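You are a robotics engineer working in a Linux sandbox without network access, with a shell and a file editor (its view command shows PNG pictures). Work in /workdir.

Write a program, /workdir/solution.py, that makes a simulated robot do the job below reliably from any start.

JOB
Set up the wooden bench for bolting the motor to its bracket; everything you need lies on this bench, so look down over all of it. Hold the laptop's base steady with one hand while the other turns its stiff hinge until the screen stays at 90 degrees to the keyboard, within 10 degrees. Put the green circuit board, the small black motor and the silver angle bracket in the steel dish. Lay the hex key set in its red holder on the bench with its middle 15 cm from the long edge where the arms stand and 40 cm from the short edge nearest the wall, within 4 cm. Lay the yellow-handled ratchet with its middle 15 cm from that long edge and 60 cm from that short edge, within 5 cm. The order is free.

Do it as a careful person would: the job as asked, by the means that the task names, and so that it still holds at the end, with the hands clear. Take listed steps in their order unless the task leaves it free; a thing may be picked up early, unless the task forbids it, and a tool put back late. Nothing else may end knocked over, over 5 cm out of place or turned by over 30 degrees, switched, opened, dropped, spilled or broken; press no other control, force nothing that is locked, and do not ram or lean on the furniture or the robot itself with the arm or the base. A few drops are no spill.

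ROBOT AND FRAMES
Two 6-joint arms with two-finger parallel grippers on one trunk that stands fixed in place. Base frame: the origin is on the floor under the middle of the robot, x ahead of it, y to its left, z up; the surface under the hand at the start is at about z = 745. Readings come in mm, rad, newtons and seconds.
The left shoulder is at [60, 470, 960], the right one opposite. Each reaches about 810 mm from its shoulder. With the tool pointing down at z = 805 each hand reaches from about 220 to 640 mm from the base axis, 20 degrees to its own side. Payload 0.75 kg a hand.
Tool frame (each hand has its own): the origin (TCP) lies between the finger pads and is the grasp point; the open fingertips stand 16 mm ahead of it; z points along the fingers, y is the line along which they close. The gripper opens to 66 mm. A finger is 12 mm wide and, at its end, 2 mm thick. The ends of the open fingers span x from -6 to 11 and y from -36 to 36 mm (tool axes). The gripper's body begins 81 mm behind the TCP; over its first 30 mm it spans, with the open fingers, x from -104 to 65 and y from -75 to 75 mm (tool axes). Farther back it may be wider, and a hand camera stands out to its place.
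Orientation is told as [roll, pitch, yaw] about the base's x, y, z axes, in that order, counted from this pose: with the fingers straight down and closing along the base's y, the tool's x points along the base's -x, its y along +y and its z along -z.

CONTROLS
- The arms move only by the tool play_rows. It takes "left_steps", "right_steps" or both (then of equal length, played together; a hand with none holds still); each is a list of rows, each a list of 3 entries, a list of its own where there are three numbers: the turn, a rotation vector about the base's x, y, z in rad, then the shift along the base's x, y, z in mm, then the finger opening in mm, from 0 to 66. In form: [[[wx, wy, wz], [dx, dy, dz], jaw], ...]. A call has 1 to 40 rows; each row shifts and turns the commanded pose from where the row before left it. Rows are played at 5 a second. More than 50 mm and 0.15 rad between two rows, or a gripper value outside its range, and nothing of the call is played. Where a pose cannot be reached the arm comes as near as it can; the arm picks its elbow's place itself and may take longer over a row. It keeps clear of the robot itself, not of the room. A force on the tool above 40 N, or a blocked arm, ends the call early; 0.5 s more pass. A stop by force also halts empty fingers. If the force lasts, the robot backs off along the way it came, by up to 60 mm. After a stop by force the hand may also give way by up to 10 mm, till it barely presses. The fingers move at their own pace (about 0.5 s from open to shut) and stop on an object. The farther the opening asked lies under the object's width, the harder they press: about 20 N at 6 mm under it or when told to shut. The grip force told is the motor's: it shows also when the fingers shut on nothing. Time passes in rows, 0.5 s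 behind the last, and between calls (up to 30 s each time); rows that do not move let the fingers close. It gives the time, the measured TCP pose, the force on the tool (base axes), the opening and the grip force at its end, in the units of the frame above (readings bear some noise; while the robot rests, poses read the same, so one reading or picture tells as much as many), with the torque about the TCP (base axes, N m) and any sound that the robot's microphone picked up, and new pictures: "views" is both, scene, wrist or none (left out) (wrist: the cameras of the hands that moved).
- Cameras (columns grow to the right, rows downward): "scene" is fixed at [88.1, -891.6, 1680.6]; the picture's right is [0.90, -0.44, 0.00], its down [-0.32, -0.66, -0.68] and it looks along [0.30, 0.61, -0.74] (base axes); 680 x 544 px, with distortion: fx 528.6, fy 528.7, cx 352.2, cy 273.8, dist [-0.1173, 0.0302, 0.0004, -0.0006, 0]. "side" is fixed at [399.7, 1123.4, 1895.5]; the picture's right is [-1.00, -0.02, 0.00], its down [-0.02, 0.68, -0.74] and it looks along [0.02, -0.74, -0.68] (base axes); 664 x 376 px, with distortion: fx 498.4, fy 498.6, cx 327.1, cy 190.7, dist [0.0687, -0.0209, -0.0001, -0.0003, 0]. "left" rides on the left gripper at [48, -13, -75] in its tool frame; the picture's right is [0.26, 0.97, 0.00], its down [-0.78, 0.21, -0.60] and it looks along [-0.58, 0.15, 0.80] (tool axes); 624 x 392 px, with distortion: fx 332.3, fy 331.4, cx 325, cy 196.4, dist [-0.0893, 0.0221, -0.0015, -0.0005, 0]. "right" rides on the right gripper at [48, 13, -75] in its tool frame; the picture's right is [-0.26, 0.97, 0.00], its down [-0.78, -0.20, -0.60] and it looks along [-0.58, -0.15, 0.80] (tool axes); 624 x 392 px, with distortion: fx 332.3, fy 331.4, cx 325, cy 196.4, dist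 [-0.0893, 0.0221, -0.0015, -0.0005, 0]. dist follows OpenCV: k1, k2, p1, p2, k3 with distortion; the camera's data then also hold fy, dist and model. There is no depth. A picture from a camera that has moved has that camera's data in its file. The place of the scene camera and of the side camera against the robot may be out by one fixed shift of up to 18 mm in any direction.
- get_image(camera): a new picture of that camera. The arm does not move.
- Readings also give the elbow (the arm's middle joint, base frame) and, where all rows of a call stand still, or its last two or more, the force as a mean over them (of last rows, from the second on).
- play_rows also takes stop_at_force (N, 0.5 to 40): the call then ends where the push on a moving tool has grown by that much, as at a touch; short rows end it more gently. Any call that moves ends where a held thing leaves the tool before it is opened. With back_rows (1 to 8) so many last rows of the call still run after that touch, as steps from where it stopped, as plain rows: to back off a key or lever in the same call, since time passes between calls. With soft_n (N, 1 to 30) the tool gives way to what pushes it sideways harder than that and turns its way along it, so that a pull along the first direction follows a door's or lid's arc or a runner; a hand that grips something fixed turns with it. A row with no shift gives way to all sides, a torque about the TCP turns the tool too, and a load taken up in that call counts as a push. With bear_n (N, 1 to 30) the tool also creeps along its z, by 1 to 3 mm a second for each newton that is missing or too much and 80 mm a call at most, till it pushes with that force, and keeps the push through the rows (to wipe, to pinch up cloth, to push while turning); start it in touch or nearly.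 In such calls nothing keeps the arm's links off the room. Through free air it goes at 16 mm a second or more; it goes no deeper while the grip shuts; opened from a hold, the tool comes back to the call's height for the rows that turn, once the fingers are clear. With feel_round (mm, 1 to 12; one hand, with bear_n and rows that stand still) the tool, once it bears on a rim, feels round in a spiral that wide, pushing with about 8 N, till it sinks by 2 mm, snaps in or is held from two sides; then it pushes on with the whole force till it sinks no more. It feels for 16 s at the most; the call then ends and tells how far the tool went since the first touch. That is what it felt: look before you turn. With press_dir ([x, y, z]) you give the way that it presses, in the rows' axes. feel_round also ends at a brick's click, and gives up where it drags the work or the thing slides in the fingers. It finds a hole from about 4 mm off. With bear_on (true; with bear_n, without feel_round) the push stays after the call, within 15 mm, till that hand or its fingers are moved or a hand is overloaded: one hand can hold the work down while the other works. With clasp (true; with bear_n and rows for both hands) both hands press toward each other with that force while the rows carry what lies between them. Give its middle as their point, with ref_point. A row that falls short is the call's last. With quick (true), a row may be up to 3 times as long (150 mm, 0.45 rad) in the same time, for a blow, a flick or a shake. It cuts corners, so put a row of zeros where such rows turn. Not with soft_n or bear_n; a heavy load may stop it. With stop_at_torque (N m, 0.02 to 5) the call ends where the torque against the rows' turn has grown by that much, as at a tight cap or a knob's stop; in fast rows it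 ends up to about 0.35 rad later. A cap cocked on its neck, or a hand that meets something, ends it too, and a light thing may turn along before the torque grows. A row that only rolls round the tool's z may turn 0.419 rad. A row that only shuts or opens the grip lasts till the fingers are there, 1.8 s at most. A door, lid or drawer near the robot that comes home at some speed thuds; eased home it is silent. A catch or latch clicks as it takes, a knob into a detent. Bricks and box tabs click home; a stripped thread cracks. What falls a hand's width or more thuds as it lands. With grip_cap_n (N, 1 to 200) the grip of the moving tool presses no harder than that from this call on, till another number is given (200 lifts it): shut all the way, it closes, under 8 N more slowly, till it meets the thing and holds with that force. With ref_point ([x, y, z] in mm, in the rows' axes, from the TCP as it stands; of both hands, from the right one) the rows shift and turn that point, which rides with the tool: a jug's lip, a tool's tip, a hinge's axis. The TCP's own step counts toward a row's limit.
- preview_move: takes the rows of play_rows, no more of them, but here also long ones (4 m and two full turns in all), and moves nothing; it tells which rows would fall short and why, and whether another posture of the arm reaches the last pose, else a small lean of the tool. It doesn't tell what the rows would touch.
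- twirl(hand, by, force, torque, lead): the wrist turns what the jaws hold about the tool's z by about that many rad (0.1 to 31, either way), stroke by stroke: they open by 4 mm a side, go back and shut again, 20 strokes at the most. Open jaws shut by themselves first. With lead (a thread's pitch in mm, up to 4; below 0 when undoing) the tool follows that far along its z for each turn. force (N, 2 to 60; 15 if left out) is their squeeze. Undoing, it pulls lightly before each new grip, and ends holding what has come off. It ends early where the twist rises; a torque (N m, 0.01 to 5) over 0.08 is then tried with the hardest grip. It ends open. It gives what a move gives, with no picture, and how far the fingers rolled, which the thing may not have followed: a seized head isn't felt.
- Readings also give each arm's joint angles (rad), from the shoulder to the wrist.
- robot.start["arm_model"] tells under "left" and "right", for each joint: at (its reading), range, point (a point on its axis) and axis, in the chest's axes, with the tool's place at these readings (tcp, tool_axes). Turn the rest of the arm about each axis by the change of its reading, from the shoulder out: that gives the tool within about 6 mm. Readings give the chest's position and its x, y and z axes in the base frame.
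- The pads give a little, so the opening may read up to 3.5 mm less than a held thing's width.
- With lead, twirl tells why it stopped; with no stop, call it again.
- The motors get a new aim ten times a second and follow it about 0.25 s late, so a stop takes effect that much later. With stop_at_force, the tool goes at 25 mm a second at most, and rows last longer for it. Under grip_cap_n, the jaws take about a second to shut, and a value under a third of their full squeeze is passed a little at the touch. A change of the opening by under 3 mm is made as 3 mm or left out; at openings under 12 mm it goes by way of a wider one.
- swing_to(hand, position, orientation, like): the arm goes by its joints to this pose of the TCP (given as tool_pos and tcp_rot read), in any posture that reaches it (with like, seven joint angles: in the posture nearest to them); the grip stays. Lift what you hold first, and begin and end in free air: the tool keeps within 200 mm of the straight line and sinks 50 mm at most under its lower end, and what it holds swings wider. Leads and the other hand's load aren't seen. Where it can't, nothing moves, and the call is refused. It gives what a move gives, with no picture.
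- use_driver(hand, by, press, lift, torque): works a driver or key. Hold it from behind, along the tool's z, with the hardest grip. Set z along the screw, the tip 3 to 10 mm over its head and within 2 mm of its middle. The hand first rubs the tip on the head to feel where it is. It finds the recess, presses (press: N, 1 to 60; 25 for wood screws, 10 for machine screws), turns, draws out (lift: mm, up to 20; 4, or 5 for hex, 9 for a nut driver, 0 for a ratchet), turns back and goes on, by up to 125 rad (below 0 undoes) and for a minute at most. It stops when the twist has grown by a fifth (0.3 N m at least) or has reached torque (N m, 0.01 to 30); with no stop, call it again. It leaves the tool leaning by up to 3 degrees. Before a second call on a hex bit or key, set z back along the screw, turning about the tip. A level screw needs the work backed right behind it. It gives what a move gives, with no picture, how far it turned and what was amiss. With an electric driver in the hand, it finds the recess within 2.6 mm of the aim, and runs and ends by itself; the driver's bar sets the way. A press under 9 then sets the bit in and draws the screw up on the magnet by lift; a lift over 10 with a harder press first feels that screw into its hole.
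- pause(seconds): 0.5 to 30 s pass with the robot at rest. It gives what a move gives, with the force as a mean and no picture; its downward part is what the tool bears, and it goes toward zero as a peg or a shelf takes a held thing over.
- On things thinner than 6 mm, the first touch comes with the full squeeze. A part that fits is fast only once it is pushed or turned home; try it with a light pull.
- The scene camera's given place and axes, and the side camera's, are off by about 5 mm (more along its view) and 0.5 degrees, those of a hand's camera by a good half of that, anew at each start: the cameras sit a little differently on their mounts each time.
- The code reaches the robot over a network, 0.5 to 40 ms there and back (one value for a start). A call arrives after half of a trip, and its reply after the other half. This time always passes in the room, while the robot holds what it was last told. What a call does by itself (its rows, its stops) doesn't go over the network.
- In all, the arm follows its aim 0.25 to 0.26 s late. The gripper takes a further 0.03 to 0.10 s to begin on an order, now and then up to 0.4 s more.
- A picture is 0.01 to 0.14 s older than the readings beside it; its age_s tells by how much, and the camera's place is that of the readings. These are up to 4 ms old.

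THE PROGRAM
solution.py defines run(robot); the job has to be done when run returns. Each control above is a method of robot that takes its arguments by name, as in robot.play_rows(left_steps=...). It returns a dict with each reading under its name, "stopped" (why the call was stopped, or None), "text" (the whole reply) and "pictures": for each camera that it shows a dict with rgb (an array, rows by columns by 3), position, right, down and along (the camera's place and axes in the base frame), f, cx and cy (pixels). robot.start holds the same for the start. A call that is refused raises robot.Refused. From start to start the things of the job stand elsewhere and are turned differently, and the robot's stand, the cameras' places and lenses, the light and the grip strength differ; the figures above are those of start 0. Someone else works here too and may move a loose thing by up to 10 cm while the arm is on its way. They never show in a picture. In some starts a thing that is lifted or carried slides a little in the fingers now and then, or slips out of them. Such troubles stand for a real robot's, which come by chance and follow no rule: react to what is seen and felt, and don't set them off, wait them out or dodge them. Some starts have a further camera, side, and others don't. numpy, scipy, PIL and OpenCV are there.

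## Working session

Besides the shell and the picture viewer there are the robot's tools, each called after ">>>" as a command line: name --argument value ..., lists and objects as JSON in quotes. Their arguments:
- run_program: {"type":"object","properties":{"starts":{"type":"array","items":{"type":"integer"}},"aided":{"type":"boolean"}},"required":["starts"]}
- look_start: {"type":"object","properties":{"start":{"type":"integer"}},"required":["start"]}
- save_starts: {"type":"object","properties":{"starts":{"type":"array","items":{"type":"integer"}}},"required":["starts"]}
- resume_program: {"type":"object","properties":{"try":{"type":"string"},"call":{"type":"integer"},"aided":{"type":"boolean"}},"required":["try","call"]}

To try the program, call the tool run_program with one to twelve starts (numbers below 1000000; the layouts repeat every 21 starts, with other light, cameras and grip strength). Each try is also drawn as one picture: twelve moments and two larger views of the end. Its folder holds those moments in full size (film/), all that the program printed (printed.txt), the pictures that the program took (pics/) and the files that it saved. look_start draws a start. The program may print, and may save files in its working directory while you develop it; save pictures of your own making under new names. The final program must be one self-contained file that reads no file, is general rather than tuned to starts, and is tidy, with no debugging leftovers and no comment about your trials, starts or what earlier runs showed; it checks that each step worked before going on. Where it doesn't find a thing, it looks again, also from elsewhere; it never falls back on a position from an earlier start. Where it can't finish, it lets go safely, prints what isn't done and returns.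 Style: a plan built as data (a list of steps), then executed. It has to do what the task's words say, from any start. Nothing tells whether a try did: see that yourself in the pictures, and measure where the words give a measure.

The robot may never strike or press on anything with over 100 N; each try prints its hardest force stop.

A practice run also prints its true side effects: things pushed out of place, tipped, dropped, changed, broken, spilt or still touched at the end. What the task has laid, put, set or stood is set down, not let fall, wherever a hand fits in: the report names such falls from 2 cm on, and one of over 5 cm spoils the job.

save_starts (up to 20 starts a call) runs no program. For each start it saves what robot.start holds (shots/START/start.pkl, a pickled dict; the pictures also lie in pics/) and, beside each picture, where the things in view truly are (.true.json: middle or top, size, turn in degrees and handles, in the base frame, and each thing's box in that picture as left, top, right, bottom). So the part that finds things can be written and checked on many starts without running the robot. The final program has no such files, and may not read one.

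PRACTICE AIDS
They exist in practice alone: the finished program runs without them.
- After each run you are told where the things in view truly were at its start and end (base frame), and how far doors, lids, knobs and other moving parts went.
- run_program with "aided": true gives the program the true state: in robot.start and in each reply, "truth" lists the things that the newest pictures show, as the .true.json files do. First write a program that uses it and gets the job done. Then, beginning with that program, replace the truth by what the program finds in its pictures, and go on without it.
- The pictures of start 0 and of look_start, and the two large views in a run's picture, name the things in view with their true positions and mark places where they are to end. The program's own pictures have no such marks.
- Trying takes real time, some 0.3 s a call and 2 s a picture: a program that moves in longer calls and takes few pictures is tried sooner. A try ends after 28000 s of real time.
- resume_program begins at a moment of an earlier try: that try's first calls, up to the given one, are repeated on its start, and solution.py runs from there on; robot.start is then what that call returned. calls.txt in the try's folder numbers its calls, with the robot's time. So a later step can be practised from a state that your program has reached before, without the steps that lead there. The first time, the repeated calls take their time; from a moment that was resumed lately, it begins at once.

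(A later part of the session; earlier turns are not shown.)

```bash
cd /workdir; cat src/a_base.py src/b_shapes.py
```

```text
"""Sets up the bench: laptop screen upright, parts in the dish, tools at their places.

Lengths are in mm and angles in rad, in the robot's base frame. Things are found by
fitting simple shapes to the pictures; every move is checked against those shapes.
"""
from collections import namedtuple
from contextlib import suppress
from functools import cached_property, partial
from itertools import permutations, product
from operator import itemgetter

import cv2
import numpy as np
from scipy.linalg import block_diag
from scipy.sparse.csgraph import dijkstra
from scipy.spatial import ConvexHull
from scipy.spatial.transform import Rotation

BENCH_Z = 745.0
UP = np.array([0.0, 0.0, 1.0])
TOOL_DOWN = np.diag([-1.0, 1.0, -1.0])
rad = np.radians


class Trouble(Exception):
    """A step did not work; it may be tried again."""


class Stopped(Trouble):
    """A move was ended early."""


class Slipped(Trouble):
    """A held thing has left the fingers."""


# ------------------------------------------------------------------ geometry

def turn(vector):
    """Rotation matrices of rotation vectors, in any array shape."""
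    vector = np.asarray(vector, float)
    return Rotation.from_rotvec(vector.reshape(-1, 3)).as_matrix().reshape(vector.shape + (3,))


def about(axis, angle):
    """Rotation matrices about the x (0), y (1) or z (2) axis."""
    angle = np.asarray(angle, float)
    i, j = (axis + 1) % 3, (axis + 2) % 3
    out = np.zeros(angle.shape + (3, 3))
    out[..., axis, axis] = 1
    out[..., i, i] = out[..., j, j] = np.cos(angle)
    out[..., j, i] = np.sin(angle)
    out[..., i, j] = -out[..., j, i]
    return out


def inverse(rot):
    return np.swapaxes(rot, -1, -2)


def rotate(rot, vector):
    return (rot @ np.asarray(vector, float)[..., None])[..., 0]


def turn_between(rot_from, rot_to):
    return Rotation.from_matrix(rot_to @ inverse(rot_from)).as_rotvec()


def length(vector):
    return np.linalg.norm(vector, axis=-1)


def heading(vector):
    return np.arctan2(vector[..., 1], vector[..., 0])


def wrap(angle, period=2 * np.pi):
    return (angle + period / 2) % period - period / 2


def grid(*axes):
    """All combinations of the values, one combination to a row."""
    return np.array(list(product(*axes)), float).reshape(-1, len(axes))


def best_first(merit, count):
    order = np.argsort(-merit)[:count]
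    return order[np.isfinite(merit[order])]


def leaning(lean, toward, spin):
    """Tool axes that point down, lean toward a heading and are spun about the fingers."""
    return about(2, toward) @ about(1, -np.asarray(lean)) @ about(2, spin) @ TOOL_DOWN


# An obstacle: a box whose faces are moved out, and whose edges are rounded, by `pad`.
Solid = namedtuple("Solid", "middle axes half pad")


def solid(low, high, origin=np.zeros(3), axes=np.eye(3), pad=0.0):
    low, high = np.array(low, float), np.array(high, float)
    return Solid(origin + axes @ (low + high) / 2, axes, (high - low) / 2, pad)


def distance(points, solids, far=120.0):
    """Distance of each point from the nearest solid, below zero inside one and at most `far`."""
    flat = np.ascontiguousarray(points.reshape(-1, 3).T, np.float32)
    nearest = np.full(flat.shape[1], far, np.float32)
    for middle, axes, half, pad in solids:
        near = np.arange(flat.shape[1])
        for k, extent in sorted(enumerate(np.abs(axes) @ half + pad + far), reverse=True):
            near = near[np.abs(flat[k, near] - middle[k]) < extent]
        out = np.abs(axes.T @ (flat[:, near] - middle[:, None])) - half[:, None]
        gap = np.minimum(out.max(0), 0) + np.sqrt((out.clip(0) ** 2).sum(0)) - pad
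        nearest[near] = np.minimum(nearest[near], gap)
    return nearest.reshape(points.shape[:-1])


# ------------------------------------------------------------------ the shapes of things

WOOD, DARK, METAL, GLOSSY, GREEN, RED, YELLOW, BLUE, WHITE, MIXED, BARE, FLOOR = range(12)
LAPTOP_HALF, DECK = np.array([178.5, 125.0]), 19.0
HINGE = np.array([0.0, -119.0, 23.0])
LID_LENGTH, LID_HALF_THICK = 240.0, 3.5
BENCH_HALF = np.array([325.0, 525.0])
HEAT_SINK_TOP, BRACKET_BALANCE = 17.6, np.array([0.0, 6.7, 0.0])
DISH_FLOOR, DISH_RIM = (51.0, 4.0), (70.5, 42.5)        # radius and height
X, Y, LIFT, YAW, LID = range(5)                         # the entries of a thing's pose


class Part:
    """A convex piece of a thing and the colour that it shows."""

    def __init__(self, colour, corners, on_lid=False):
        self.colour, self.corners, self.on_lid = colour, corners, on_lid
        hull = ConvexHull(corners)
        self.planes = np.unique(hull.equations.round(4), axis=0)
        pairs = [(np.delete(hull.simplices[face], k), (face, other))
                 for face, others in enumerate(hull.neighbors) for k, other in enumerate(others)
                 if face < other and hull.equations[face, :3] @ hull.equations[other, :3] < 0.9999]
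        self.edges = corners[np.array([ends for ends, _ in pairs])]
        self.edge_planes = hull.equations[np.array([faces for _, faces in pairs])]

    def edge_points(self, spacing, chosen=slice(None)):
        """Points spread along the edges, and each one's direction."""
        start, end = np.moveaxis(self.edges[chosen], 1, 0)
        counts = (length(end - start) / spacing).astype(int) + 1
        edge = np.repeat(np.arange(len(counts)), counts)
        share = (np.arange(len(edge)) - (np.cumsum(counts) - counts)[edge] + 0.5) / counts[edge]
        along = (end - start)[edge]
        return start[edge] + share[:, None] * along, along / length(along)[:, None]

    def edges_seen(self, eye):
        """Which edges are outlines or sharp creases for an eye at this place."""
        facing = self.edge_planes[..., :3] @ eye + self.edge_planes[..., 3] > 0
        sharp = (self.edge_planes[:, 0, :3] * self.edge_planes[:, 1, :3]).sum(1) < 0.6
        return facing.any(1) & (sharp | ~facing.all(1))

    def met(self, points, eye, grown):
        """At what share of the way from the eye to each point the part is met, if at all."""
        normals = np.float32(self.planes[:, :3])
        outside = np.float32(normals @ eye + self.planes[:, 3] - grown)[:, None]
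        closing = normals @ np.float32(eye - points).T + np.float32(1e-6)
        share = outside / closing
        enters = np.where(closing > 0, share, 0).max(0)
        return np.where(enters < np.where(closing < 0, share, 9).min(0), enters, np.inf)


def block(colour, xs, ys, zs, on_lid=False):
    return Part(colour, grid(xs, ys, zs), on_lid)


def rod(colour, middle, *sections, axis=2, sides=12):
    """A round piece along an axis, from its sections (radius, place along the axis)."""
    rings = [about(2, np.arange(sides) * 2 * np.pi / sides) @ [radius, 0, place]
             for radius, place in sections]
    return Part(colour, np.roll(np.vstack(rings), axis + 1, 1) + middle)


# Where a thing is taken: the point between the pads, the heading of the closing line, the width
# there, and the height of the fingertips over the thing's foot.
Grip = namedtuple("Grip", "point closing width tips")
# A shape looks the same again after a turn by `period` degrees.
Shape = namedtuple("Shape", "name parts grips period", defaults=([], 360))

BENCH = Shape("bench", [block(WOOD, (-325, 325), (-525, 525), (-30, 0))])
PLATFORM = Shape("platform", [block(DARK, (-241.3, 176.5), (-603.3, 603.3), (28, 91))])
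LAPTOP = Shape("laptop", [
    block(DARK, (-178.5, 178.5), (-125, 125), (0, DECK)),
    block(WHITE, (125, 176), (53, 116), (DECK, DECK + 0.5)),
    block(DARK, (-178.5, 178.5), (-4, LID_LENGTH), (-LID_HALF_THICK, LID_HALF_THICK), True),
    block(BLUE, (-168, 168), (25, 228), (-LID_HALF_THICK - 0.5, -LID_HALF_THICK), True)])
DISH = Shape("dish", [rod(METAL, 0, (50, 0), DISH_RIM, sides=36)], period=10)
BOARD = Shape("circuit board", [
    block(GREEN, (-35, 35), (-25, 25), (0, 1.6)),
    block(DARK, (-18, 12), (-15, 15), (1.6, HEAT_SINK_TOP)),
    block(GREEN, (21, 31), (-22, 22), (1.6, 12)),
    rod(MIXED, (-27, 12, 0), (4, 1.6), (4, 13), sides=8)], [Grip((-2, 0, 12), 90, 30, 7)])
MOTOR = Shape("motor", [
    block(DARK, (-17.5, 17.5), (-17.5, 17.5), (0, 36.6)),
    block(GLOSSY, (-17.5, 17.5), (-17.5, 17.5), (36.6, 37)),
    rod(MIXED, 0, (2.5, 37), (2.5, 58), sides=6)],
    [Grip((0, 0, 24), 0, 35, 12), Grip((0, 0, 24), 90, 35, 12)], 90)
BRACKET = Shape("angle bracket", [
    block(METAL, (-25, 25), (-20, 17.5), (0, 3)),
    block(METAL, (-25, 25), (17.5, 20), (0, 30))], [Grip((0, 18.7, 23), 90, 2.5, 14)])
HEX_KEYS = Shape("hex key set", [
    block(RED, (-52, 52), (12, 18), (0, 27)),
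    block(RED, (-52, 52), (-18, -12), (0, 27)),
    block(MIXED, (-44, 44), (-12, 12), (4, 24))], [Grip((0, 0, 16), 90, 36, 6)], 180)
RATCHET = Shape("ratchet", [
    rod(YELLOW, (0, 0, 13), (8, -99), (12.5, -92), (13, -80), axis=0),
    rod(GLOSSY, (0, 0, 13), (13, -80), (13.5, -50), (11, -19), axis=0),
    rod(YELLOW, (0, 0, 13), (11, -19), (11.5, -4), (9, 5), axis=0),
    rod(MIXED, (0, 0, 13), (7, 5), (7, 67), axis=0),
    rod(MIXED, (82, 0, 0), (16.5, 2), (16.5, 20))], [Grip((-8, 0, 13), 90, 26, 4)])


def frame(pose):
    """Origin and axes of a thing that stands at this pose, or at each of these poses."""
    return pose[..., :3] + BENCH_Z * UP, about(2, pose[..., YAW])


def lid_frame(laptop, angle):
    """Origin and axes of the lid: x along the hinge, y up the lid, z out of its back."""
    origin, axes = frame(laptop)
    return origin + axes @ HINGE, axes @ about(0, angle)


class Thing:
    """A shape at a pose."""

    def __init__(self, shape, pose=(0, 0, 0, 0, 0)):
        self.shape, self.pose = shape, np.array(pose, float)

    def frame_of(self, part, pose=None):
        pose = self.pose if pose is None else pose
        return lid_frame(pose, pose[LID]) if part.on_lid else frame(pose)

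    def points(self, spacing):
        """Points along all edges, in the thing's own axes."""
        return np.vstack([part.edge_points(spacing)[0] for part in self.shape.parts])

    def met(self, points, eye, grown=0.0):
        """Shares of the way from the eye to the points (columns) at which each part is met."""
        frames = [self.frame_of(part) for part in self.shape.parts]
        return np.array([part.met((points - origin) @ axes, (eye - origin) @ axes, grown)
                         for part, (origin, axes) in zip(self.shape.parts, frames)])

    def solids(self):
        if self.shape is DISH:
            return self.dish_solids()
        return [solid(part.corners.min(0), part.corners.max(0), *self.frame_of(part))
                for part in self.shape.parts]

    def dish_solids(self):
        origin, _ = frame(self.pose)
        wall = np.subtract(DISH_RIM, DISH_FLOOR)
        return [solid((0, -15, -2), (length(wall), 15, 0), origin + about(2, angle) @ np.insert(DISH_FLOOR, 1, 0),
                      about(2, angle) @ about(1, -heading(wall))) for angle in np.arange(16) * np.pi / 8]
```

```bash
cd /workdir; cat src/c_view.py
```

```text
# ------------------------------------------------------------------ fitting shapes to pictures

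PLAIN_WOOD = np.array([5.05, 0.19, -0.4])       # the bench's lightness and hues in white light
MODEL_ERROR = 1.2                               # mm by which the shapes differ from the things
BALL = np.array([way / length(way) for way in grid(*[(-1, 0, 1)] * 3) if way.any()])
# The outline of an open finger's end as the hand's camera sees it: corners, and the way inward.
FINGER_OUTLINE = np.array([(13.5, 60.5, -22, -1, 0, 0), (8.7, 33, 16, -1, 1, 0),
                           (-1.8, 33, 16, 0, 1, 0), (-14.7, 36.2, -22, 0, 1, 0)])
MOUNT_SHIFTS = grid(np.linspace(-7, 7, 25), np.linspace(-7, 7, 25), np.linspace(-11, 11, 21))
GLARE = 5.4                                     # from this lightness on, its hues are washed out


def blur(image, sigma):
    return cv2.GaussianBlur(np.float32(image), (0, 0), sigma)


def above_mean(image, weights, sigma):
    """How far each pixel lies above the weighted mean of its surroundings."""
    sums, total = (cv2.blur(cv2.blur(np.float32(one), (5 * sigma // 2,) * 2), (5 * sigma // 2,) * 2)
                   for one in (image * weights, weights))
    return image - sums / (total + 1e-3)


class Error:
    """How far a camera or an arm lies from where it is told to be."""

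    def __init__(self, size):
        self.pose = np.zeros(size)


class View:
    """A picture and its camera, which is fixed in the room or rides on a hand."""

    def __init__(self, picture, mount, hand=None):
        self.picture, self.mount, self.fault = picture, mount, hand and hand.fault
        eye = np.array(picture["position"], float)
        origin, axes = hand.read_pose if hand else (eye, np.eye(3))
        self.eye = (eye - origin) @ axes
        self.axes = axes.T @ np.array([picture["right"], picture["down"], picture["along"]], float).T
        self.carrier = partial(hand.true_pose, hand.joints) if hand else lambda: (origin, axes)
        self.blind = np.zeros(picture["rgb"].shape[:2], np.uint8)     # where the robot shows

    def camera(self):
        origin, axes = self.carrier()
        return origin + axes @ (self.eye + self.mount.pose[3:]), axes @ turn(self.mount.pose[:3]) @ self.axes

    def project(self, points):
        """Pixels of points; those behind or far beside the camera land outside the picture."""
        eye, axes = self.camera()
        local = (points - eye) @ axes
        flat = local[..., :2] / np.maximum(local[..., 2:], 0.3 * length(local)[..., None])
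        x, y = flat[..., 0], flat[..., 1]
        square = np.minimum(x * x + y * y, 1.6)
        k1, k2, p1, p2, k3 = self.picture["dist"]
        gain = 1 + square * (k1 + square * (k2 + square * k3))
        return np.stack([
            self.picture["cx"] + self.picture["f"] * (x * gain + 2 * p1 * x * y + p2 * (square + 2 * x * x)),
            self.picture["cy"] + self.picture["fy"] * (y * gain + 2 * p2 * x * y + p1 * (square + 2 * y * y))], -1)

    @staticmethod
    def sample(image, pixels, outside=0):
        pixels = np.float32(pixels).reshape(len(pixels), -1, 2)
        return cv2.remap(image, pixels, None, cv2.INTER_LINEAR, borderValue=(outside,) * 4)

    def shows(self, pixels):
        return self.sample(self.blind, pixels, 1).reshape(pixels.shape[:-1]) == 0

    def cover(self, middles, radii, joined=False):
        """Marks the pixels that these balls take up, or the hull of them all, as blind."""
        eye, axes = self.camera()
        ahead = (middles - eye) @ axes[:, 2] > radii + 12
        skins = self.project(middles[ahead, None] + (radii[ahead, None, None] + 2) * BALL)
        for skin in [skins.reshape(-1, 2)] if joined and ahead.any() else skins:
            cv2.fillConvexPoly(self.blind, cv2.convexHull(np.int32(skin)), 1)

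    @cached_property
    def tones(self):
        return blur(np.sqrt(np.float32(self.picture["rgb"])), 0.8)

    @cached_property
    def evidence(self):
        """For each colour, how much each pixel speaks for it (1) or against it (-1)."""
        def ramp(value, low, high):
            return ((value - low) / (high - low)).clip(0, 1)

        rgb = blur(self.picture["rgb"], 0.7)
        r, g, b = np.log(rgb + 10).transpose(2, 0, 1)
        hues = np.dstack([(r + g + b) / 3, r - g, b - (r + g) / 2])
        pixels = self.project(grid(np.arange(230, 760, 12), np.arange(-480, 480, 12), [BENCH_Z]))
        top = self.sample(hues, pixels)[self.shows(pixels), 0]
        top = top[(top[:, 2] < -0.17) | (top[:, 0] > GLARE)]
        wood = PLAIN_WOOD
        if len(top) > 10:
            top = top[top[:, 0] >= np.percentile(top[:, 0], 90) - 0.8]
            wood = np.median(top[top[:, 2] <= np.percentile(top[:, 2], 75)], 0)
            if wood[0] > GLARE:
                wood = np.r_[wood[0] + 0.1, PLAIN_WOOD[1:]]
        light, redder, bluer = np.float32(hues - wood).transpose(2, 0, 1)
        lit = ramp(light, -0.9, -0.5) * (1 - self.blind)
        glare = ramp(rgb[..., 0], 243, 252) * ramp(-above_mean(rgb[..., 2], lit, 60), -60, -35)
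        pale = (bluer - redder) / 0.59          # 0 on wood, 1 on anything grey
        green = ramp(-redder - 0.3 * bluer.clip(0), 0.16, 0.4)
        red = ramp(redder, 0.15, 0.35)
        yellow = ramp(-bluer - 1.6 * redder, 0.1, 0.22) * (1 - green)
        grey = np.maximum(ramp(pale, 0.35, 0.7) * (1 - glare), ramp(-light, 0.9, 1.4))
        foreign = np.max([grey, green, red, yellow * (1 - glare)], 0)
        grey = grey * (1 - green) * (1 - red)
        grain = cv2.erode(blur(np.abs(blur(r - b, 1.2) - blur(r - b, 5)), 4), np.ones((13, 13)))
        woody = lit * ((ramp(grain, 0.005, 0.014) - 0.5) * ramp(-rgb[..., 2], -250, -235)
                       + (above_mean(r - b, lit, 18) / 0.06).clip(-1.5, 1.5))
        dark, metal = 2 * grey * ramp(-light, 0.1, 0.6) - 1, 2 * grey - 1 + glare
        return np.array([
            woody, dark, metal, np.maximum(dark, 0.7 * metal),
            green + foreign - 1, red + foreign - 1, np.maximum(yellow + foreign - 1, -0.3),
            ramp(bluer, 0.5, 0.7) + foreign - 1, 2 * ramp(light, -0.3, 0.1) * np.maximum(grey, glare) - 1,
            1.3 * foreign - 0.3, -0.6 * foreign, -woody], np.float32)


class Outline:
    """The edges of one thing that one view should show, and where the picture has them."""

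    def __init__(self, view, thing, things):
        self.view, self.thing = view, thing
        eye, _ = view.camera()
        pieces = []
        for part in thing.shape.parts:
            origin, axes = thing.frame_of(part)
            spacing = max(5 * length(eye - origin) / view.picture["f"], np.ptp(part.corners) / 45)
            points, along = part.edge_points(spacing, part.edges_seen((eye - origin) @ axes))
            pieces.append(np.c_[points, along, np.full(len(points), part.on_lid)])
        self.marks = np.vstack(pieces)
        self.marks = self.marks[view.shows(view.project(self.world()))] if len(self.marks) else self.marks
        points = self.world()
        free = np.all([other.met(points, eye, -0.3).min(0) > 1 for other in things], 0)
        self.marks = self.marks[free]
        self.pixels = view.project(points[free])
        self.blur = MODEL_ERROR * view.picture["f"] / length(points[free] - eye)
        self.weights = 1 / (1 + self.blur ** 2) / max(1, free.sum() / 12)     # neighbouring marks err alike
        along = view.project(self.world(0.5)) - self.pixels
        self.across = along[:, ::-1] * [1, -1] / (length(along)[:, None] + 1e-9)

    def world(self, ahead=0.0):
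        local, pose = self.marks[:, :3] + ahead * self.marks[:, 3:6], self.thing.pose
        (origin, axes), (hinge, lid) = frame(pose), lid_frame(pose, pose[LID])
        return np.where(self.marks[:, 6:] > 0, hinge + local @ lid.T, origin + local @ axes.T)

    def slopes(self, items):
        """How the marks' pixels move with each entry (first axis) of these items' poses."""
        slopes = []
        for item in items:
            pose = item.pose
            for item.pose in pose + 1e-4 * np.eye(len(pose)):
                bears = item in (self.thing, self.view.mount, self.view.fault)
                slopes.append(self.view.project(self.world()) if bears else self.pixels)
            item.pose = pose
        return 1e4 * (np.array(slopes) - self.pixels)

    def match(self, reach):
        """How far across each mark the strongest near edge lies, and how clear that edge is."""
        steps = np.arange(-reach - 1, reach + 1.1, 0.5)
        pixels = self.pixels[:, None] + steps[:, None] * self.across[:, None]
        tones, shown = self.view.sample(self.view.tones, pixels), self.view.shows(pixels)
        rise = length(tones[:, 4:] - tones[:, :-4]) * (shown[:, 4:] & shown[:, :-4])
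        peak = rise[:, 1:-1] * (rise[:, 1:-1] >= np.maximum(rise[:, 2:], rise[:, :-2]))
        best = (np.sqrt(peak) * np.exp(-0.7 * (steps[3:-3] / reach) ** 2)).argmax(1)
        rows = np.arange(len(best))
        before, top, after = (rise[rows, best + k] for k in range(3))
        between = (0.25 * (before - after) / np.minimum(before - 2 * top + after, -1e-3)).clip(-0.25, 0.25)
        return steps[best + 3] + between, ((peak[rows, best] - 0.5) / 1.5).clip(0, 1)

    def hits(self):
        """For each mark, how surely the picture has an edge just there."""
        misses, trust = self.match(3)
        return trust * (np.abs(misses) < 1.5)


def outlines(views, things, among):
    every = [Outline(view, thing, among) for view in views for thing in things]
    return [outline for outline in every if len(outline.marks)]


def sharpness(views, things, among):
    """The share of these things' edges that the pictures bear out."""
    return np.hstack([np.zeros(5)] + [outline.hits() for outline in outlines(views, things, among)]).mean()


class Belief:
    """The settled poses of things, cameras and arms, and the covariance of their errors."""

    def __init__(self, spreads):
        self.means, self.covariance = {}, np.zeros((0, 0))
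        for item, spread in spreads.items():
            self.admit(item, np.diag(spread ** 2))

    def entries(self, item):
        return np.array([one is item for one in self.means for _ in one.pose], bool)

    def admit(self, item, covariance):
        self.drop(item)
        self.means[item] = item.pose.copy()
        self.covariance = block_diag(self.covariance, covariance)

    def drop(self, item):
        keep = ~self.entries(item)
        self.covariance = self.covariance[keep][:, keep]
        self.means.pop(item, None)

    def loosen(self, item, spreads):
        entries = self.entries(item)
        self.covariance[entries, entries] += spreads ** 2

    @property
    def root(self):
        return np.linalg.cholesky(self.covariance + 1e-10 * np.eye(len(self.covariance)))

    @property
    def offsets(self):
        """How far the poses are just now from the settled ones."""
        return np.hstack([item.pose - mean for item, mean in self.means.items()])

    def move_to(self, offsets):
        for item, mean in self.means.items():
            item.pose = mean + offsets[self.entries(item)]

    def revert(self):
        self.move_to(0 * self.offsets)

    def align(self, views, things, among):
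        """Tries the three ways in which the poses are least sure, and goes where most edges meet."""
        seen = outlines(views, things, among)
        if sum(len(outline.marks) for outline in seen) < 10:
            return
        slopes = [np.tensordot(self.root.T, outline.slopes(self.means), 1) for outline in seen]
        across = np.hstack([(slope * outline.across).sum(2) for slope, outline in zip(slopes, seen)])
        ways, sizes, _ = np.linalg.svd(across / np.sqrt(across.shape[1]), full_matrices=False)
        shares = grid(*[np.linspace(-2.6, 2.6, 2 * min(int(size / 1.6) + 1, 13) + 1) for size in sizes[:3]])
        shares = shares[length(shares) < 3]
        strength = np.full(len(shares), 1e-3)
        for slope, outline in zip(slopes, seen):
            view, soft = outline.view, blur(outline.view.tones, 1.5)
            pixels = np.float32(outline.pixels + np.tensordot(shares, np.tensordot(ways[:, :3].T, slope, 1), 1))
            one, other = (pixels + np.float32(side * outline.across) for side in (2.5, -2.5))
            rise = length(view.sample(soft, one) - view.sample(soft, other))
            strength += (rise.clip(max=4) * (view.shows(one) & view.shows(other))).sum(1)
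        best = shares[(strength * (1 - 0.015 * length(shares) ** 2)).argmax()]
        self.move_to(self.offsets + self.root @ ways[:, :3] @ best)

    def fit(self, views, things, among, reaches, least=0.0):
        """Fits the poses to the edges; keeps them, and says so, if this share of the edges is met."""
        root = self.root
        information = unit = np.eye(len(root))
        for reach in reaches:
            seen = outlines(views, things, among)
            if not seen:
                break
            misses, trust = np.hstack([outline.match(np.hypot(reach, outline.blur.mean())) for outline in seen])
            stray = np.hypot(reach / 4, np.hstack([outline.blur for outline in seen]) / 2)
            slopes = np.hstack([(outline.slopes(self.means) * outline.across).sum(2) for outline in seen]).T @ root
            weights = trust = trust * np.hstack([outline.weights for outline in seen])
            gone = np.linalg.solve(root, self.offsets)
            for _ in range(5):
                information = slopes.T * weights @ slopes + unit
                step = np.linalg.solve(information, slopes.T * weights @ misses - gone)
                weights = trust / (1 + ((misses - slopes @ step) / stray) ** 2)
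            self.move_to(root @ (gone + step))
        if least and sharpness(views, things, among) < least:
            self.revert()
            return False
        self.means = {item: item.pose.copy() for item in self.means}
        self.covariance = root @ np.linalg.solve(information, root.T)
        return True


def finger_contrast(view):
    """For each of the MOUNT_SHIFTS, how clearly the open fingers stand out where they should."""
    origin, axes = view.carrier()
    marks = np.vstack([np.linspace(a, b, 10) for a, b in zip(FINGER_OUTLINE, FINGER_OUTLINE[1:])])
    marks = np.vstack([marks, marks * [1, -1, 1, 1, -1, 1]])
    moved = marks[:, :3] - (MOUNT_SHIFTS - view.mount.pose[3:])[:, None]
    inside, outside = (view.sample(view.tones.mean(2), view.project(origin + (moved + depth * marks[:, 3:]) @ axes.T))
                       for depth in (0.5, -0.5))
    return (outside - inside).clip(0, 3).mean(1)


def plan_points(low, counts, step):
    x, y = np.meshgrid(*(low[k] + step * np.arange(counts[k]) for k in (0, 1)), indexing="ij")
    return np.dstack([x, y, np.full(x.shape, BENCH_Z)])


def scores(view, trials, known, step, shifts):
    """How well trial things (first axis), moved by up to `shifts` steps, suit the colours."""
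    eye, _ = view.camera()
    shape, middle = trials[0].shape, trials[0].pose[:2]
    corners = np.vstack([origin + part.corners @ axes.T for trial in trials for part in shape.parts
                         for origin, axes in [trial.frame_of(part)]])
    flat = (eye + (corners - eye) * (eye[2] - BENCH_Z) / (eye[2] - corners[:, 2:]).clip(60))[:, :2]
    flat = flat.clip(middle - 650, middle + 650)
    low = flat.min(0) - 5 * step
    counts = (np.ptp(flat, axis=0) / step).astype(int) + 11
    points = plan_points(low, counts, step).reshape(-1, 3)
    window = plan_points(low - shifts * step, counts + 2 * shifts, step)
    pixels = view.project(window)
    shown = view.shows(pixels)
    for other in known:
        covered = np.isfinite(other.met(window[shown], eye, 2.5).min(0))
        shown[shown] = (covered | (shape is LAPTOP)) if other.shape is BENCH else ~covered
    around = FLOOR if shape is BENCH else BARE
    colours = np.array([part.colour for part in shape.parts])
    maps = {colour: view.sample(view.evidence[colour], pixels) * shown for colour in {*colours, around}}
    fits, areas = [], []
    for trial in trials:
        met = trial.met(points, eye)
        body = np.isfinite(met.min(0)).reshape(counts)
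        painted = np.where(body, colours[met.argmin(0)].reshape(counts), -1)
        painted[(cv2.dilate(np.uint8(body), np.ones((7, 7))) > 0) & ~body] = around
        areas.append(body.sum() + 1)
        fits.append(sum(cv2.matchTemplate(image, np.float32(painted == colour), cv2.TM_CCORR)
                        for colour, image in maps.items()))
    return np.array(fits) / np.mean(areas)


def search(views, shape, poses, known, step, reach, count=1):
    """The things (with their fit) that suit the colours best, within reach of these poses."""
    trials = [Thing(shape, pose) for pose in poses]
    shifts = (np.broadcast_to(reach, 2) / step).astype(int)
    fits, found = sum(scores(view, trials, known, step, shifts) for view in views), []
    for _ in range(count):
        k, i, j = np.unravel_index(fits.argmax(), fits.shape)
        found.append((fits[k, i, j], Thing(shape, poses[k] + np.r_[step * ([i, j] - shifts), 0, 0, 0])))
        apart = int(40 / step)
        fits[:, max(i - apart, 0):i + apart, max(j - apart, 0):j + apart] = -9
    return found


def varied(pose, yaws, lids=(0,)):
    return pose + grid([0], [0], [0], rad(yaws), rad(lids))


def leeway(shape, mm):
    """Spreads for the pose of a thing that stands on the bench, known to about so many mm."""
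    return mm * np.array([1, 1, 0, 0.01 * (shape is not DISH), 0.015 * (shape is LAPTOP)])


# The size of a cell, and the turns and lid angles that a first search tries.
SEARCHES = {BENCH.name: (12, range(-60, 61, 4), [0]),
            LAPTOP.name: (11, range(0, 360, 10), [60, 95, 130]),
            DISH.name: (5, [0], [0]),
            RATCHET.name: (4, range(0, 360, 10), [0])}


def locate(views, shape, middle, reach, known):
    """The best match (fit, thing) for a shape within reach of a place (x, y, lift)."""
    step, yaws, lids = SEARCHES.get(shape.name, (3.5, range(0, shape.period, 15), [0]))
    rough = search(views, shape, varied(np.r_[middle, 0, 0], yaws, lids), known, step, reach, 3)
    turns = np.linspace(-0.8, 0.8, 7) * np.ptp(yaws[:2]) if len(yaws) > 1 else [0]
    tilts = np.arange(-15, 16, 7.5) if shape is LAPTOP else [0]
    return max((search(views, shape, varied(thing.pose, turns, tilts), known, 0.55 * step, 5 * step)[0]
                for fit, thing in rough if fit >= min(rough[0][0], 0.6 * rough[0][0])), key=itemgetter(0))


def recognise(view, expected, reach, known):
    """The best match (merit, thing) in a close picture; its edges tell which way round it lies."""
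    shape, (eye, _) = expected.shape, view.camera()
    matches = [locate([view], shape, expected.pose[:3], reach, known)]
    flips = range(0, shape.period, 90 if shape is BRACKET else 180)[1:]
    for pose in [*varied(matches[0][1].pose, flips), expected.pose]:
        matches += search([view], shape, varied(pose, [0] if shape is DISH else range(-18, 19, 6)), known, 2, 20)
    merits = []
    for fit, thing in matches:
        Belief({thing: leeway(shape, 8) + 5 * np.eye(5)[LIFT]}).fit([view], [thing], known + [thing], (9, 6, 4, 3))
        merits.append((fit + 0.7 * sharpness([view], [thing], known + [thing]), thing))
        ray = frame(thing.pose)[0] - eye
        thing.pose[:3] += ray * (expected.pose[LIFT] - thing.pose[LIFT]) / ray[2]
        thing.pose[LIFT] = expected.pose[LIFT]
    return max(merits, key=lambda match: match[0] + 0.25 * (length(match[1].pose[:2] - expected.pose[:2]) < 30))
```

```bash
cd /workdir; cat src/d_arm.py src/e_lid.py
```

```text
# ------------------------------------------------------------------ the arms

UPPER_ARM, FOREARM, WRIST_TO_TCP, FINGERTIP = 305.9, 300.0, 199.8, 16.0
UPPER_ARM_BEND = 0.1974
STRETCH = 596.0                 # farthest that the wrist is sent from the shoulder
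JOINT_LOW = np.array([-2.0, -1.7, 0.1, -2.6, 0.22, -2.95])    # the wrist stays bent one way
JOINT_HIGH = np.array([2.0, 1.19, 3.0, 2.6, 2.14, 2.95])
JOINT_SWEEP = np.array([500.0, 500.0, 400.0, 150.0, 200.0, 90.0])     # mm of travel per rad
JOINT_PLAY = np.array([3, 16, 10, 3, 6, 3]) / 1000     # a moving joint trails its aim by this
PARKED = np.array([1.62, -0.55, 2.05, 0.0, 1.64, 0.0])     # over the platform, out of the cameras' way
USUAL_POSTURES = np.array([[0, 0, 1.5, 0, 1.7, 0], [0.9, 0.5, 1.1, 0, 1.5, 0]])
FAULT_SPREAD = np.array([0.04, 0.04, 0.04, 0.09, 0.05, 0.05, 7, 7, 4])
FAULT_DRIFT = np.repeat([0.0025, 1.0], [6, 3])             # from one picture to the next
OPEN, SHUT = 66.0, 0.0
NO_LOAD = np.zeros((0, 4))

# One finger as balls (x, outward, z, radius), from its sections (z, x from, x to, thickness).
FINGER = np.array([(x, thick / 2, z, thick / 2)
                   for z, x0, x1, thick in ((14, -3, 9, 4), (7, -6, 10, 6), (0, -10, 12, 8),
                                            (-10, -14, 14, 12), (-20, -18, 17, 16),
                                            (-33, -24, 22, 21), (-47, -30, 26, 25),
                                            (-62, -24, 24, 25))
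                   for x in np.linspace(x0 + thick / 2, x1 - thick / 2, 3)]
                  + [(x, 28, -66, 15) for x in (-8, 0, 8)])
FINGER_BALLS = 2 * len(FINGER)
# Rail, housing, wrist and camera mounts as balls (x, y, z, radius), with a safety margin.
PALM = np.array([(0, y, -84, 26) for y in np.linspace(-58, 58, 6)]
                + [(0, 0, -110, 36), (0, 0, -140, 38), (0, 0, -170, 40), (0, 0, -200, 44),
                   (-80, -14, -108, 33), (-80, 14, -108, 33), (-45, 0, -118, 22),
                   (54, -12, -83, 22), (54, 12, -83, 22), (30, 0, -86, 16)], float)


class Arm:
    """Kinematics of one arm. Joint angles are as read; poses are true ones, if not said otherwise."""

    def __init__(self, side):
        self.side = side
        self.sign = 1 if side == "right" else -1
        self.shoulder = np.array([60.0, -470.0 * self.sign, 960.0])
        self.fault = Error(9)           # of the six joint readings, and of the shoulder's place
        self.load = NO_LOAD             # balls of the held thing, in tool axes

    def fault_covariance(self):
        """The joints may be well out, but only so that the TCP keeps near its reading."""
        information = np.diag(1 / FAULT_SPREAD ** 2)
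        for joints in USUAL_POSTURES:
            slopes = 1e4 * (self.forward(joints + 1e-4 * np.eye(6))[0] - self.forward(joints)[0])
            information[:6, :6] += slopes @ slopes.T / 7.0 ** 2
        return np.linalg.inv(information)

    def forward(self, joints):
        """Pose of the tool and place of the elbow, as they would be read at these joint angles."""
        waist, lift, bend, roll, pitch, spin = np.moveaxis(joints, -1, 0)
        base = about(2, self.sign * waist)
        elbow = self.shoulder + UPPER_ARM * (base @ about(1, lift + UPPER_ARM_BEND))[..., 2]
        forearm = base @ about(1, lift + bend)
        rot = forearm @ about(2, self.sign * roll) @ about(1, pitch) @ about(2, self.sign * spin)
        return elbow + FOREARM * forearm[..., 2] + WRIST_TO_TCP * rot[..., 2], rot, elbow

    def true_pose(self, joints):
        pos, rot, _ = self.forward(joints + self.fault.pose[:6])
        return pos + self.fault.pose[6:], rot

    def solve(self, pos, rot):
        """Joint angles for poses, and the room left to the limits in mm (below 0: too far)."""
        wrist = pos - WRIST_TO_TCP * rot[..., 2] - self.shoulder - self.fault.pose[6:]
        out, high, far = length(wrist[..., :2]), wrist[..., 2], length(wrist)
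        cosine = (UPPER_ARM ** 2 + far ** 2 - FOREARM ** 2) / (2 * UPPER_ARM * far)
        upper = np.arctan2(out, high) - np.arccos(cosine.clip(-1, 1))
        fore = np.arctan2(out - UPPER_ARM * np.sin(upper), high - UPPER_ARM * np.cos(upper))
        rest = inverse(about(2, heading(wrist)) @ about(1, fore)) @ rot
        joints = np.stack([self.sign * heading(wrist), upper - UPPER_ARM_BEND,
                           fore - upper + UPPER_ARM_BEND, self.sign * heading(rest[..., 2]),
                           np.arccos(rest[..., 2, 2].clip(-1, 1)),
                           self.sign * np.arctan2(rest[..., 2, 1], -rest[..., 2, 0])], -1) - self.fault.pose[:6]
        slack = np.minimum(joints - JOINT_LOW, JOINT_HIGH - joints).min(-1)
        return joints, np.minimum(150 * slack, STRETCH - far)

    def tool_balls(self, jaw):
        fingers = [(FINGER + [0, jaw / 2, 0, 0]) * [1, side, 1, 1] for side in (1, -1)]
        return np.vstack(fingers + [self.load, PALM])

    def balls(self, joints, jaw):
        """Middles and radii of balls that cover fingers, load, hand and arm, in that order."""
        pos, rot = self.true_pose(joints)
        elbow = self.forward(joints)[2]
        tool = self.tool_balls(jaw)
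        wrist = pos - WRIST_TO_TCP * rot[..., 2]
        links = ([wrist + (elbow - wrist) * t for t in np.linspace(0.12, 1, 8)]
                 + [elbow + (self.shoulder - elbow) * t for t in (0.2, 0.4, 0.6)])
        middles = np.concatenate([pos[..., None, :] + tool[:, :3] @ inverse(rot),
                                  np.stack(links, -2)], -2)
        return middles, np.r_[tool[:, 3], 42, 42, 40, 36, 36, 40, 48, 52, 60, 52, 46]

    def gaps(self, joints, jaw, solids):
        middles, radii = self.balls(joints, jaw)
        return distance(middles, solids) - radii

    def clearance(self, joints, jaw, solids):
        return self.gaps(joints, jaw, solids).min(-1)

    def as_solids(self, joints, jaw):
        middles, radii = self.balls(joints, jaw)
        keep = np.r_[np.arange(1, FINGER_BALLS, 3), np.arange(FINGER_BALLS, len(radii))]
        return [Solid(middles[i], np.eye(3), np.zeros(3), radii[i] + 12) for i in keep]

    def route(self, start, goal, jaw, solids, margin=22.0):
        """Corner points of a short path through joint space that keeps clear of the solids."""
        def between(a, b):
            return np.linspace(a, b, 2 + int(np.abs(b - a) @ JOINT_SWEEP / 18))

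        def room(joints):
            """Clearance beyond the margin, which shrinks toward ends that lie in tight places."""
            away = np.abs(joints[:, None] - ends) @ JOINT_SWEEP
            wanted = np.minimum(margin, (at_ends - 1.5 + 0.08 * away).min(1))
            return self.clearance(joints, jaw, solids) - wanted

        ends = np.array([start, goal])
        at_ends = self.clearance(ends, jaw, solids)
        if room(between(start, goal)).min() > 0:
            return list(ends)
        rng = np.random.default_rng(0)
        for count, spread in ((60, 1.0), (160, 1.8)):
            nodes = start + (goal - start) * rng.uniform(-0.3, 1.3, (count, 1)).clip(0, 1)
            change = spread * rng.normal([0, -0.22, 0, 0, 0, 0], [.2, .22, .3, .1, .1, .1], (count, 6))
            change[:, 4] -= change[:, 1] + change[:, 2]
            nodes = (nodes + change).clip(JOINT_LOW, JOINT_HIGH)
            nodes = np.vstack([ends, nodes[room(nodes) > 0]])
            cost = 60 + length((nodes[:, None] - nodes) * JOINT_SWEEP)
            clear = set()
            for _ in range(4 * count):
                total, before = dijkstra(cost, indices=0, return_predecessors=True)
                if np.isinf(total[1]):
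                    break
                path = [1]
                while path[0] != 0:
                    path.insert(0, before[path[0]])
                for a, b in zip(path, path[1:]):
                    if (a, b) not in clear and room(between(nodes[a], nodes[b])).min() <= 0:
                        cost[a, b] = cost[b, a] = 0
                        break
                    clear.add((a, b))
                else:
                    return list(nodes[path])
        raise Trouble(f"no clear way for the {self.side} hand")


class Hand(Arm):
    """An arm of the robot itself: moves it and keeps its newest readings."""

    def __init__(self, robot, side, readings):
        super().__init__(side)
        self.robot = robot
        self.readings = readings        # shared by both hands
        self.mount = Error(6)           # of its camera
        self.mount_merit = -0.01 * length(MOUNT_SHIFTS / [2.5, 2.5, 3.5]) ** 2
        self.jaw = OPEN
        self.held = 0.0                 # the opening at which the load was gripped
        self.lag = np.zeros(6)          # how far each joint's aim lies from its reading

    def reading(self, name):
        return np.array(self.readings[f"{self.side}_{name}"], float)

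    @property
    def joints(self):
        return np.delete(self.reading("joint angles"), 2)

    @property
    def read_pose(self):
        rot = Rotation.from_euler("xyz", self.reading("tcp_rot")).as_matrix() @ TOOL_DOWN
        return self.reading("tool_pos"), rot

    @property
    def pose(self):
        return self.true_pose(self.joints)

    @property
    def width(self):
        return float(self.reading("grip_width"))

    def play(self, rows, **options):
        """Plays rows of (turn, shift); returns why they were stopped, or None."""
        rows = [[np.asarray(w, float).tolist(), np.asarray(d, float).tolist(), float(self.jaw)]
                for w, d in rows]
        for first in range(0, len(rows), 40):
            try:
                reply = self.robot.play_rows(**{f"{self.side}_steps": rows[first:first + 40]},
                                             **options)
            except self.robot.Refused as refusal:
                raise Trouble(f"the {self.side} hand's move was refused: {refusal}")
            self.readings.update(reply)
            if reply["stopped"]:
                return reply["stopped"]
        return None

    def rest(self, rows=1, **options):
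        return self.play([(np.zeros(3), np.zeros(3))] * rows, **options)

    def grip(self, jaw):
        self.jaw = jaw
        self.rest(3)

    def trace(self, corners, pace, pressing=False, **options):
        """Moves through these joint angles, `pace` mm a row, aiming ahead of each joint's play."""
        path = [self.joints]
        for corner in corners:
            count = 2 + int(np.abs(corner - path[-1]) @ JOINT_SWEEP / 6)
            path.extend(np.linspace(path[-1], corner, count)[1:])
        lags = [self.lag]
        for step in np.diff(path, axis=0):
            most = np.maximum(JOINT_PLAY, lags[-1] * np.sign(step))
            ahead = np.minimum(lags[-1] * np.sign(step) + 10 * np.abs(step), most)
            lags.append(np.where(step == 0, lags[-1], ahead * np.sign(step)))
        aims = np.add(path, lags)
        pos, rot, _ = self.forward(aims)
        rows = np.r_[0, np.cumsum(np.maximum(length(np.diff(pos, axis=0)) / pace,
                                             length(turn_between(rot[:-1], rot[1:])) / 0.13) + 1e-6)]
        marks = np.linspace(0, rows[-1], int(rows[-1]) + 2)
        marks = np.r_[0, marks[1] / 3, marks[1:-1], marks[-1] - marks[1] / 3, marks[-1], marks[-1]]
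        pos, rot, _ = self.forward(np.transpose([np.interp(marks, rows, aim) for aim in aims.T]))
        stopped = self.play(zip(turn_between(rot[:-1], rot[1:]), np.diff(pos, axis=0)), **options)
        self.lag = np.zeros(6) if stopped else aims[-1] - self.joints
        if not pressing:
            self.lag = self.lag.clip(-JOINT_PLAY, JOINT_PLAY)
        if len(self.load) and self.width < 0.4 * self.held:
            self.load = NO_LOAD
            raise Slipped(f"what the {self.side} hand held has slipped out")
        if stopped:
            raise Stopped(f"the {self.side} hand was stopped: {stopped}")

    def line(self, pos, rot=None, pace=14.0, **options):
        """Moves straight to a true pose."""
        here, axes = self.pose
        twist = np.zeros(3) if rot is None else turn_between(axes, rot)
        share = np.linspace(0, 1, 2 + int(length(pos - here) / 15 + length(twist) / 0.1))[1:, None]
        joints, slack = self.solve(here + share * (pos - here), turn(share * twist) @ axes)
        if slack[-1] < -15:
            raise Trouble(f"the {self.side} hand does not reach {np.round(pos)}")
        self.trace(joints, pace, **options)

    def settle(self, pos, rot, within=2.0, moves=4):
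        """Takes up what the soft joints leave of a move."""
        for _ in range(moves):
            if length(self.pose[0] - pos) < within:
                return
            self.line(pos, rot)

    def approach(self, pos, rot, offsets, pace=10.0):
        """Closes in by stages, each of which takes up the last one's miss without turning back."""
        for offset in offsets:
            self.line(pos + offset, rot, pace)

    def lower(self, pos, rot):
        """Lowers the load to this pose, and a little on unless something bears it."""
        try:
            for depth in (3, 9):
                self.line(pos - depth * UP, rot, 7, pressing=True)
                if self.pose[0][2] > pos[2] - depth + 3:
                    return
        except Stopped:
            if self.pose[0][2] > pos[2] + 12:
                raise

    def travel(self, joints, solids):
        """Goes to these joint angles by a clear way; with a load, or after a stop, more slowly."""
        def attempt(pace):
            self.trace(self.route(self.joints, joints, max(self.jaw, self.width), solids)[1:], pace)

        try:
            attempt(26.0 if len(self.load) else 42.0)
        except Stopped:
            attempt(14.0)

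    def go(self, pos, rot, solids):
        joints, slack = self.solve(pos, rot)
        if slack < -6:
            raise Trouble(f"the {self.side} hand does not reach {np.round(pos)}")
        self.travel(joints, solids)


# ------------------------------------------------------------------ planning the laptop

UPRIGHT = np.pi / 2
BENCH_TOP = solid((-500, -1500, 0), (1500, 1500, BENCH_Z))
# Bare places on the palm rest, clear of the keys, the touchpad and the power button.
PALM_REST = grid((-152, -120, -85, 112, 150), (48, 66, 90))


def lid_solid(laptop, angle):
    return solid((-LAPTOP_HALF[0], -4, -LID_HALF_THICK), (LAPTOP_HALF[0], LID_LENGTH, LID_HALF_THICK),
                 *lid_frame(laptop, angle))


def base_solid(laptop):
    return solid((*-LAPTOP_HALF, 0), (*LAPTOP_HALF, DECK), *frame(laptop))


def lid_contact(arm, laptop, angles, spot, rot, face):
    """TCP places at which the shut fingers just touch the lid's back (face 1) or front (-1)."""
    hinge, axes = lid_frame(laptop, angles)
    pos = hinge + rotate(axes, spot) - FINGERTIP * rot[..., 2]
    fingers = arm.tool_balls(SHUT)[:FINGER_BALLS]
    local = ((pos - hinge)[..., None, :] + fingers[:, :3] @ inverse(rot)) @ axes
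    beside = np.hypot((np.abs(local[..., 0]) - LAPTOP_HALF[0]).clip(0),
                      (local[..., 1] - LID_LENGTH).clip(0))
    depth = np.sqrt((fingers[:, 3] ** 2 - beside ** 2).clip(0)) + LID_HALF_THICK - face * local[..., 2]
    back_off = np.where(beside < fingers[:, 3], depth, 0).max(-1)
    return pos + face * back_off[..., None] * axes[..., 2], back_off


def hold_options(arm, laptop, sweep, solids):
    """Ways (merit, pos, rot, joints) to press on the palm rest, clear of the turning lid."""
    spot, lean, toward, spin = grid(range(len(PALM_REST)), rad([0, 15, 28, 38, 46, 53]),
                                    rad(np.arange(-75, 76, 25)), rad([0, 45, -45, 90, -90])).T
    origin, axes = frame(laptop)
    place = PALM_REST[spot.astype(int)]
    tip = origin + np.c_[place, np.full(len(place), DECK + 2)] @ axes.T
    rot = leaning(lean, heading(tip - arm.shoulder) + toward, spin)
    pos = tip - FINGERTIP * rot[..., 2]
    joints, slack = arm.solve(pos[:, None] + np.outer([-8, 0, 50], UP), rot[:, None])
    inset = np.minimum((LAPTOP_HALF - np.abs(place)).min(1), place[:, 1] - 23)
    merit = 0.5 * slack.min(1).clip(max=25) + 0.5 * inset.clip(max=40) - 12 * lean - 2 * np.abs(spin)
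    ok = slack.min(1) > 2
    gap = arm.clearance(joints[ok, 1:], SHUT, solids + [lid_solid(laptop, a) for a in sweep]).min(1)
    palm = arm.gaps(joints[ok, 1], SHUT, [base_solid(laptop), BENCH_TOP])[:, FINGER_BALLS:].min(1)
    gap = np.minimum(gap, palm + 12)
    merit[~ok] = -np.inf
    merit[ok] += np.where(gap > 0, gap.clip(max=35), -np.inf)
    return [(merit[i], pos[i], rot[i], joints[i, 1]) for i in best_first(merit, 60)]


def push_options(arm, laptop, sweep, face, solids):
    """Ways (merit, spot, rot, joints) to push the lid through the sweep near its top edge."""
    along, lean, toward, spin = grid(np.linspace(-155, 155, 7), rad([0, 20, 35, 50, 65, 80]),
                                     rad(np.arange(-90, 91, 22.5)), rad([0, 90, -90, 165])).T
    spot = np.c_[along, np.full(len(along), LID_LENGTH - 30), np.zeros(len(along))]
    hinge, axes = lid_frame(laptop, np.mean(sweep))
    rot = leaning(lean, heading(hinge + spot @ axes.T - arm.shoulder) + toward, spin)
    angles = np.r_[sweep[0] + face * 0.16, sweep]
    pos, back_off = lid_contact(arm, laptop, angles, spot[:, None], rot[:, None], face)
    joints, slack = arm.solve(pos, rot[:, None])
    merit = 0.5 * slack.min(1).clip(max=25) - 0.7 * back_off[:, 1:].max(1) - 2 * np.abs(spin)
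    merit -= 0.25 * (np.abs(along) - 110).clip(0)
    ok = (slack.min(1) > 2) & (back_off[:, 1:].max(1) < 28)
    gap = arm.clearance(joints[ok], SHUT, solids + [base_solid(laptop), BENCH_TOP]).min(1)
    for k, angle in enumerate(np.r_[sweep[0], sweep]):
        gaps = arm.gaps(joints[ok, k], SHUT, [lid_solid(laptop, angle)])
        gap = np.minimum(gap, gaps[:, FINGER_BALLS if k else 0:].min(1) + 8)
    merit[~ok] = -np.inf
    merit[ok] += np.where(gap > 8, gap.clip(max=35), -np.inf)
    return [(merit[i], spot[i], rot[i], joints[i]) for i in best_first(merit, 120)]


def plan_lid(arms, laptop, solids):
    """Chooses which hand holds the base and where, and where the other pushes the lid."""
    face = 1 if laptop[LID] > UPRIGHT else -1
    sweep = np.linspace(laptop[LID], UPRIGHT - face * rad(3), 5)
    best, best_merit = None, -np.inf
    for holder, pusher in (arms, arms[::-1]):
        pushes = push_options(pusher, laptop, sweep, face, solids)
        if not pushes:
            continue
        push_merit = np.array([push[0] for push in pushes])
        middles, radii = pusher.balls(np.array([push[3] for push in pushes]), SHUT)
        for merit, pos, rot, joints in hold_options(holder, laptop, sweep, solids):
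            if merit + push_merit[0] + 30 <= best_merit:
                break
            gap = (distance(middles, holder.as_solids(joints, SHUT)) - radii).min((1, 2))
            total = merit + push_merit + np.where(gap > 5, gap.clip(max=30), -np.inf)
            if total.max() > best_merit:
                _, spot, push_rot, _ = pushes[total.argmax()]
                best, best_merit = (holder, pos, rot, pusher, spot, push_rot, face), total.max()
    if best is None:
        raise Trouble("no way to reach the laptop with both hands")
    return best
```

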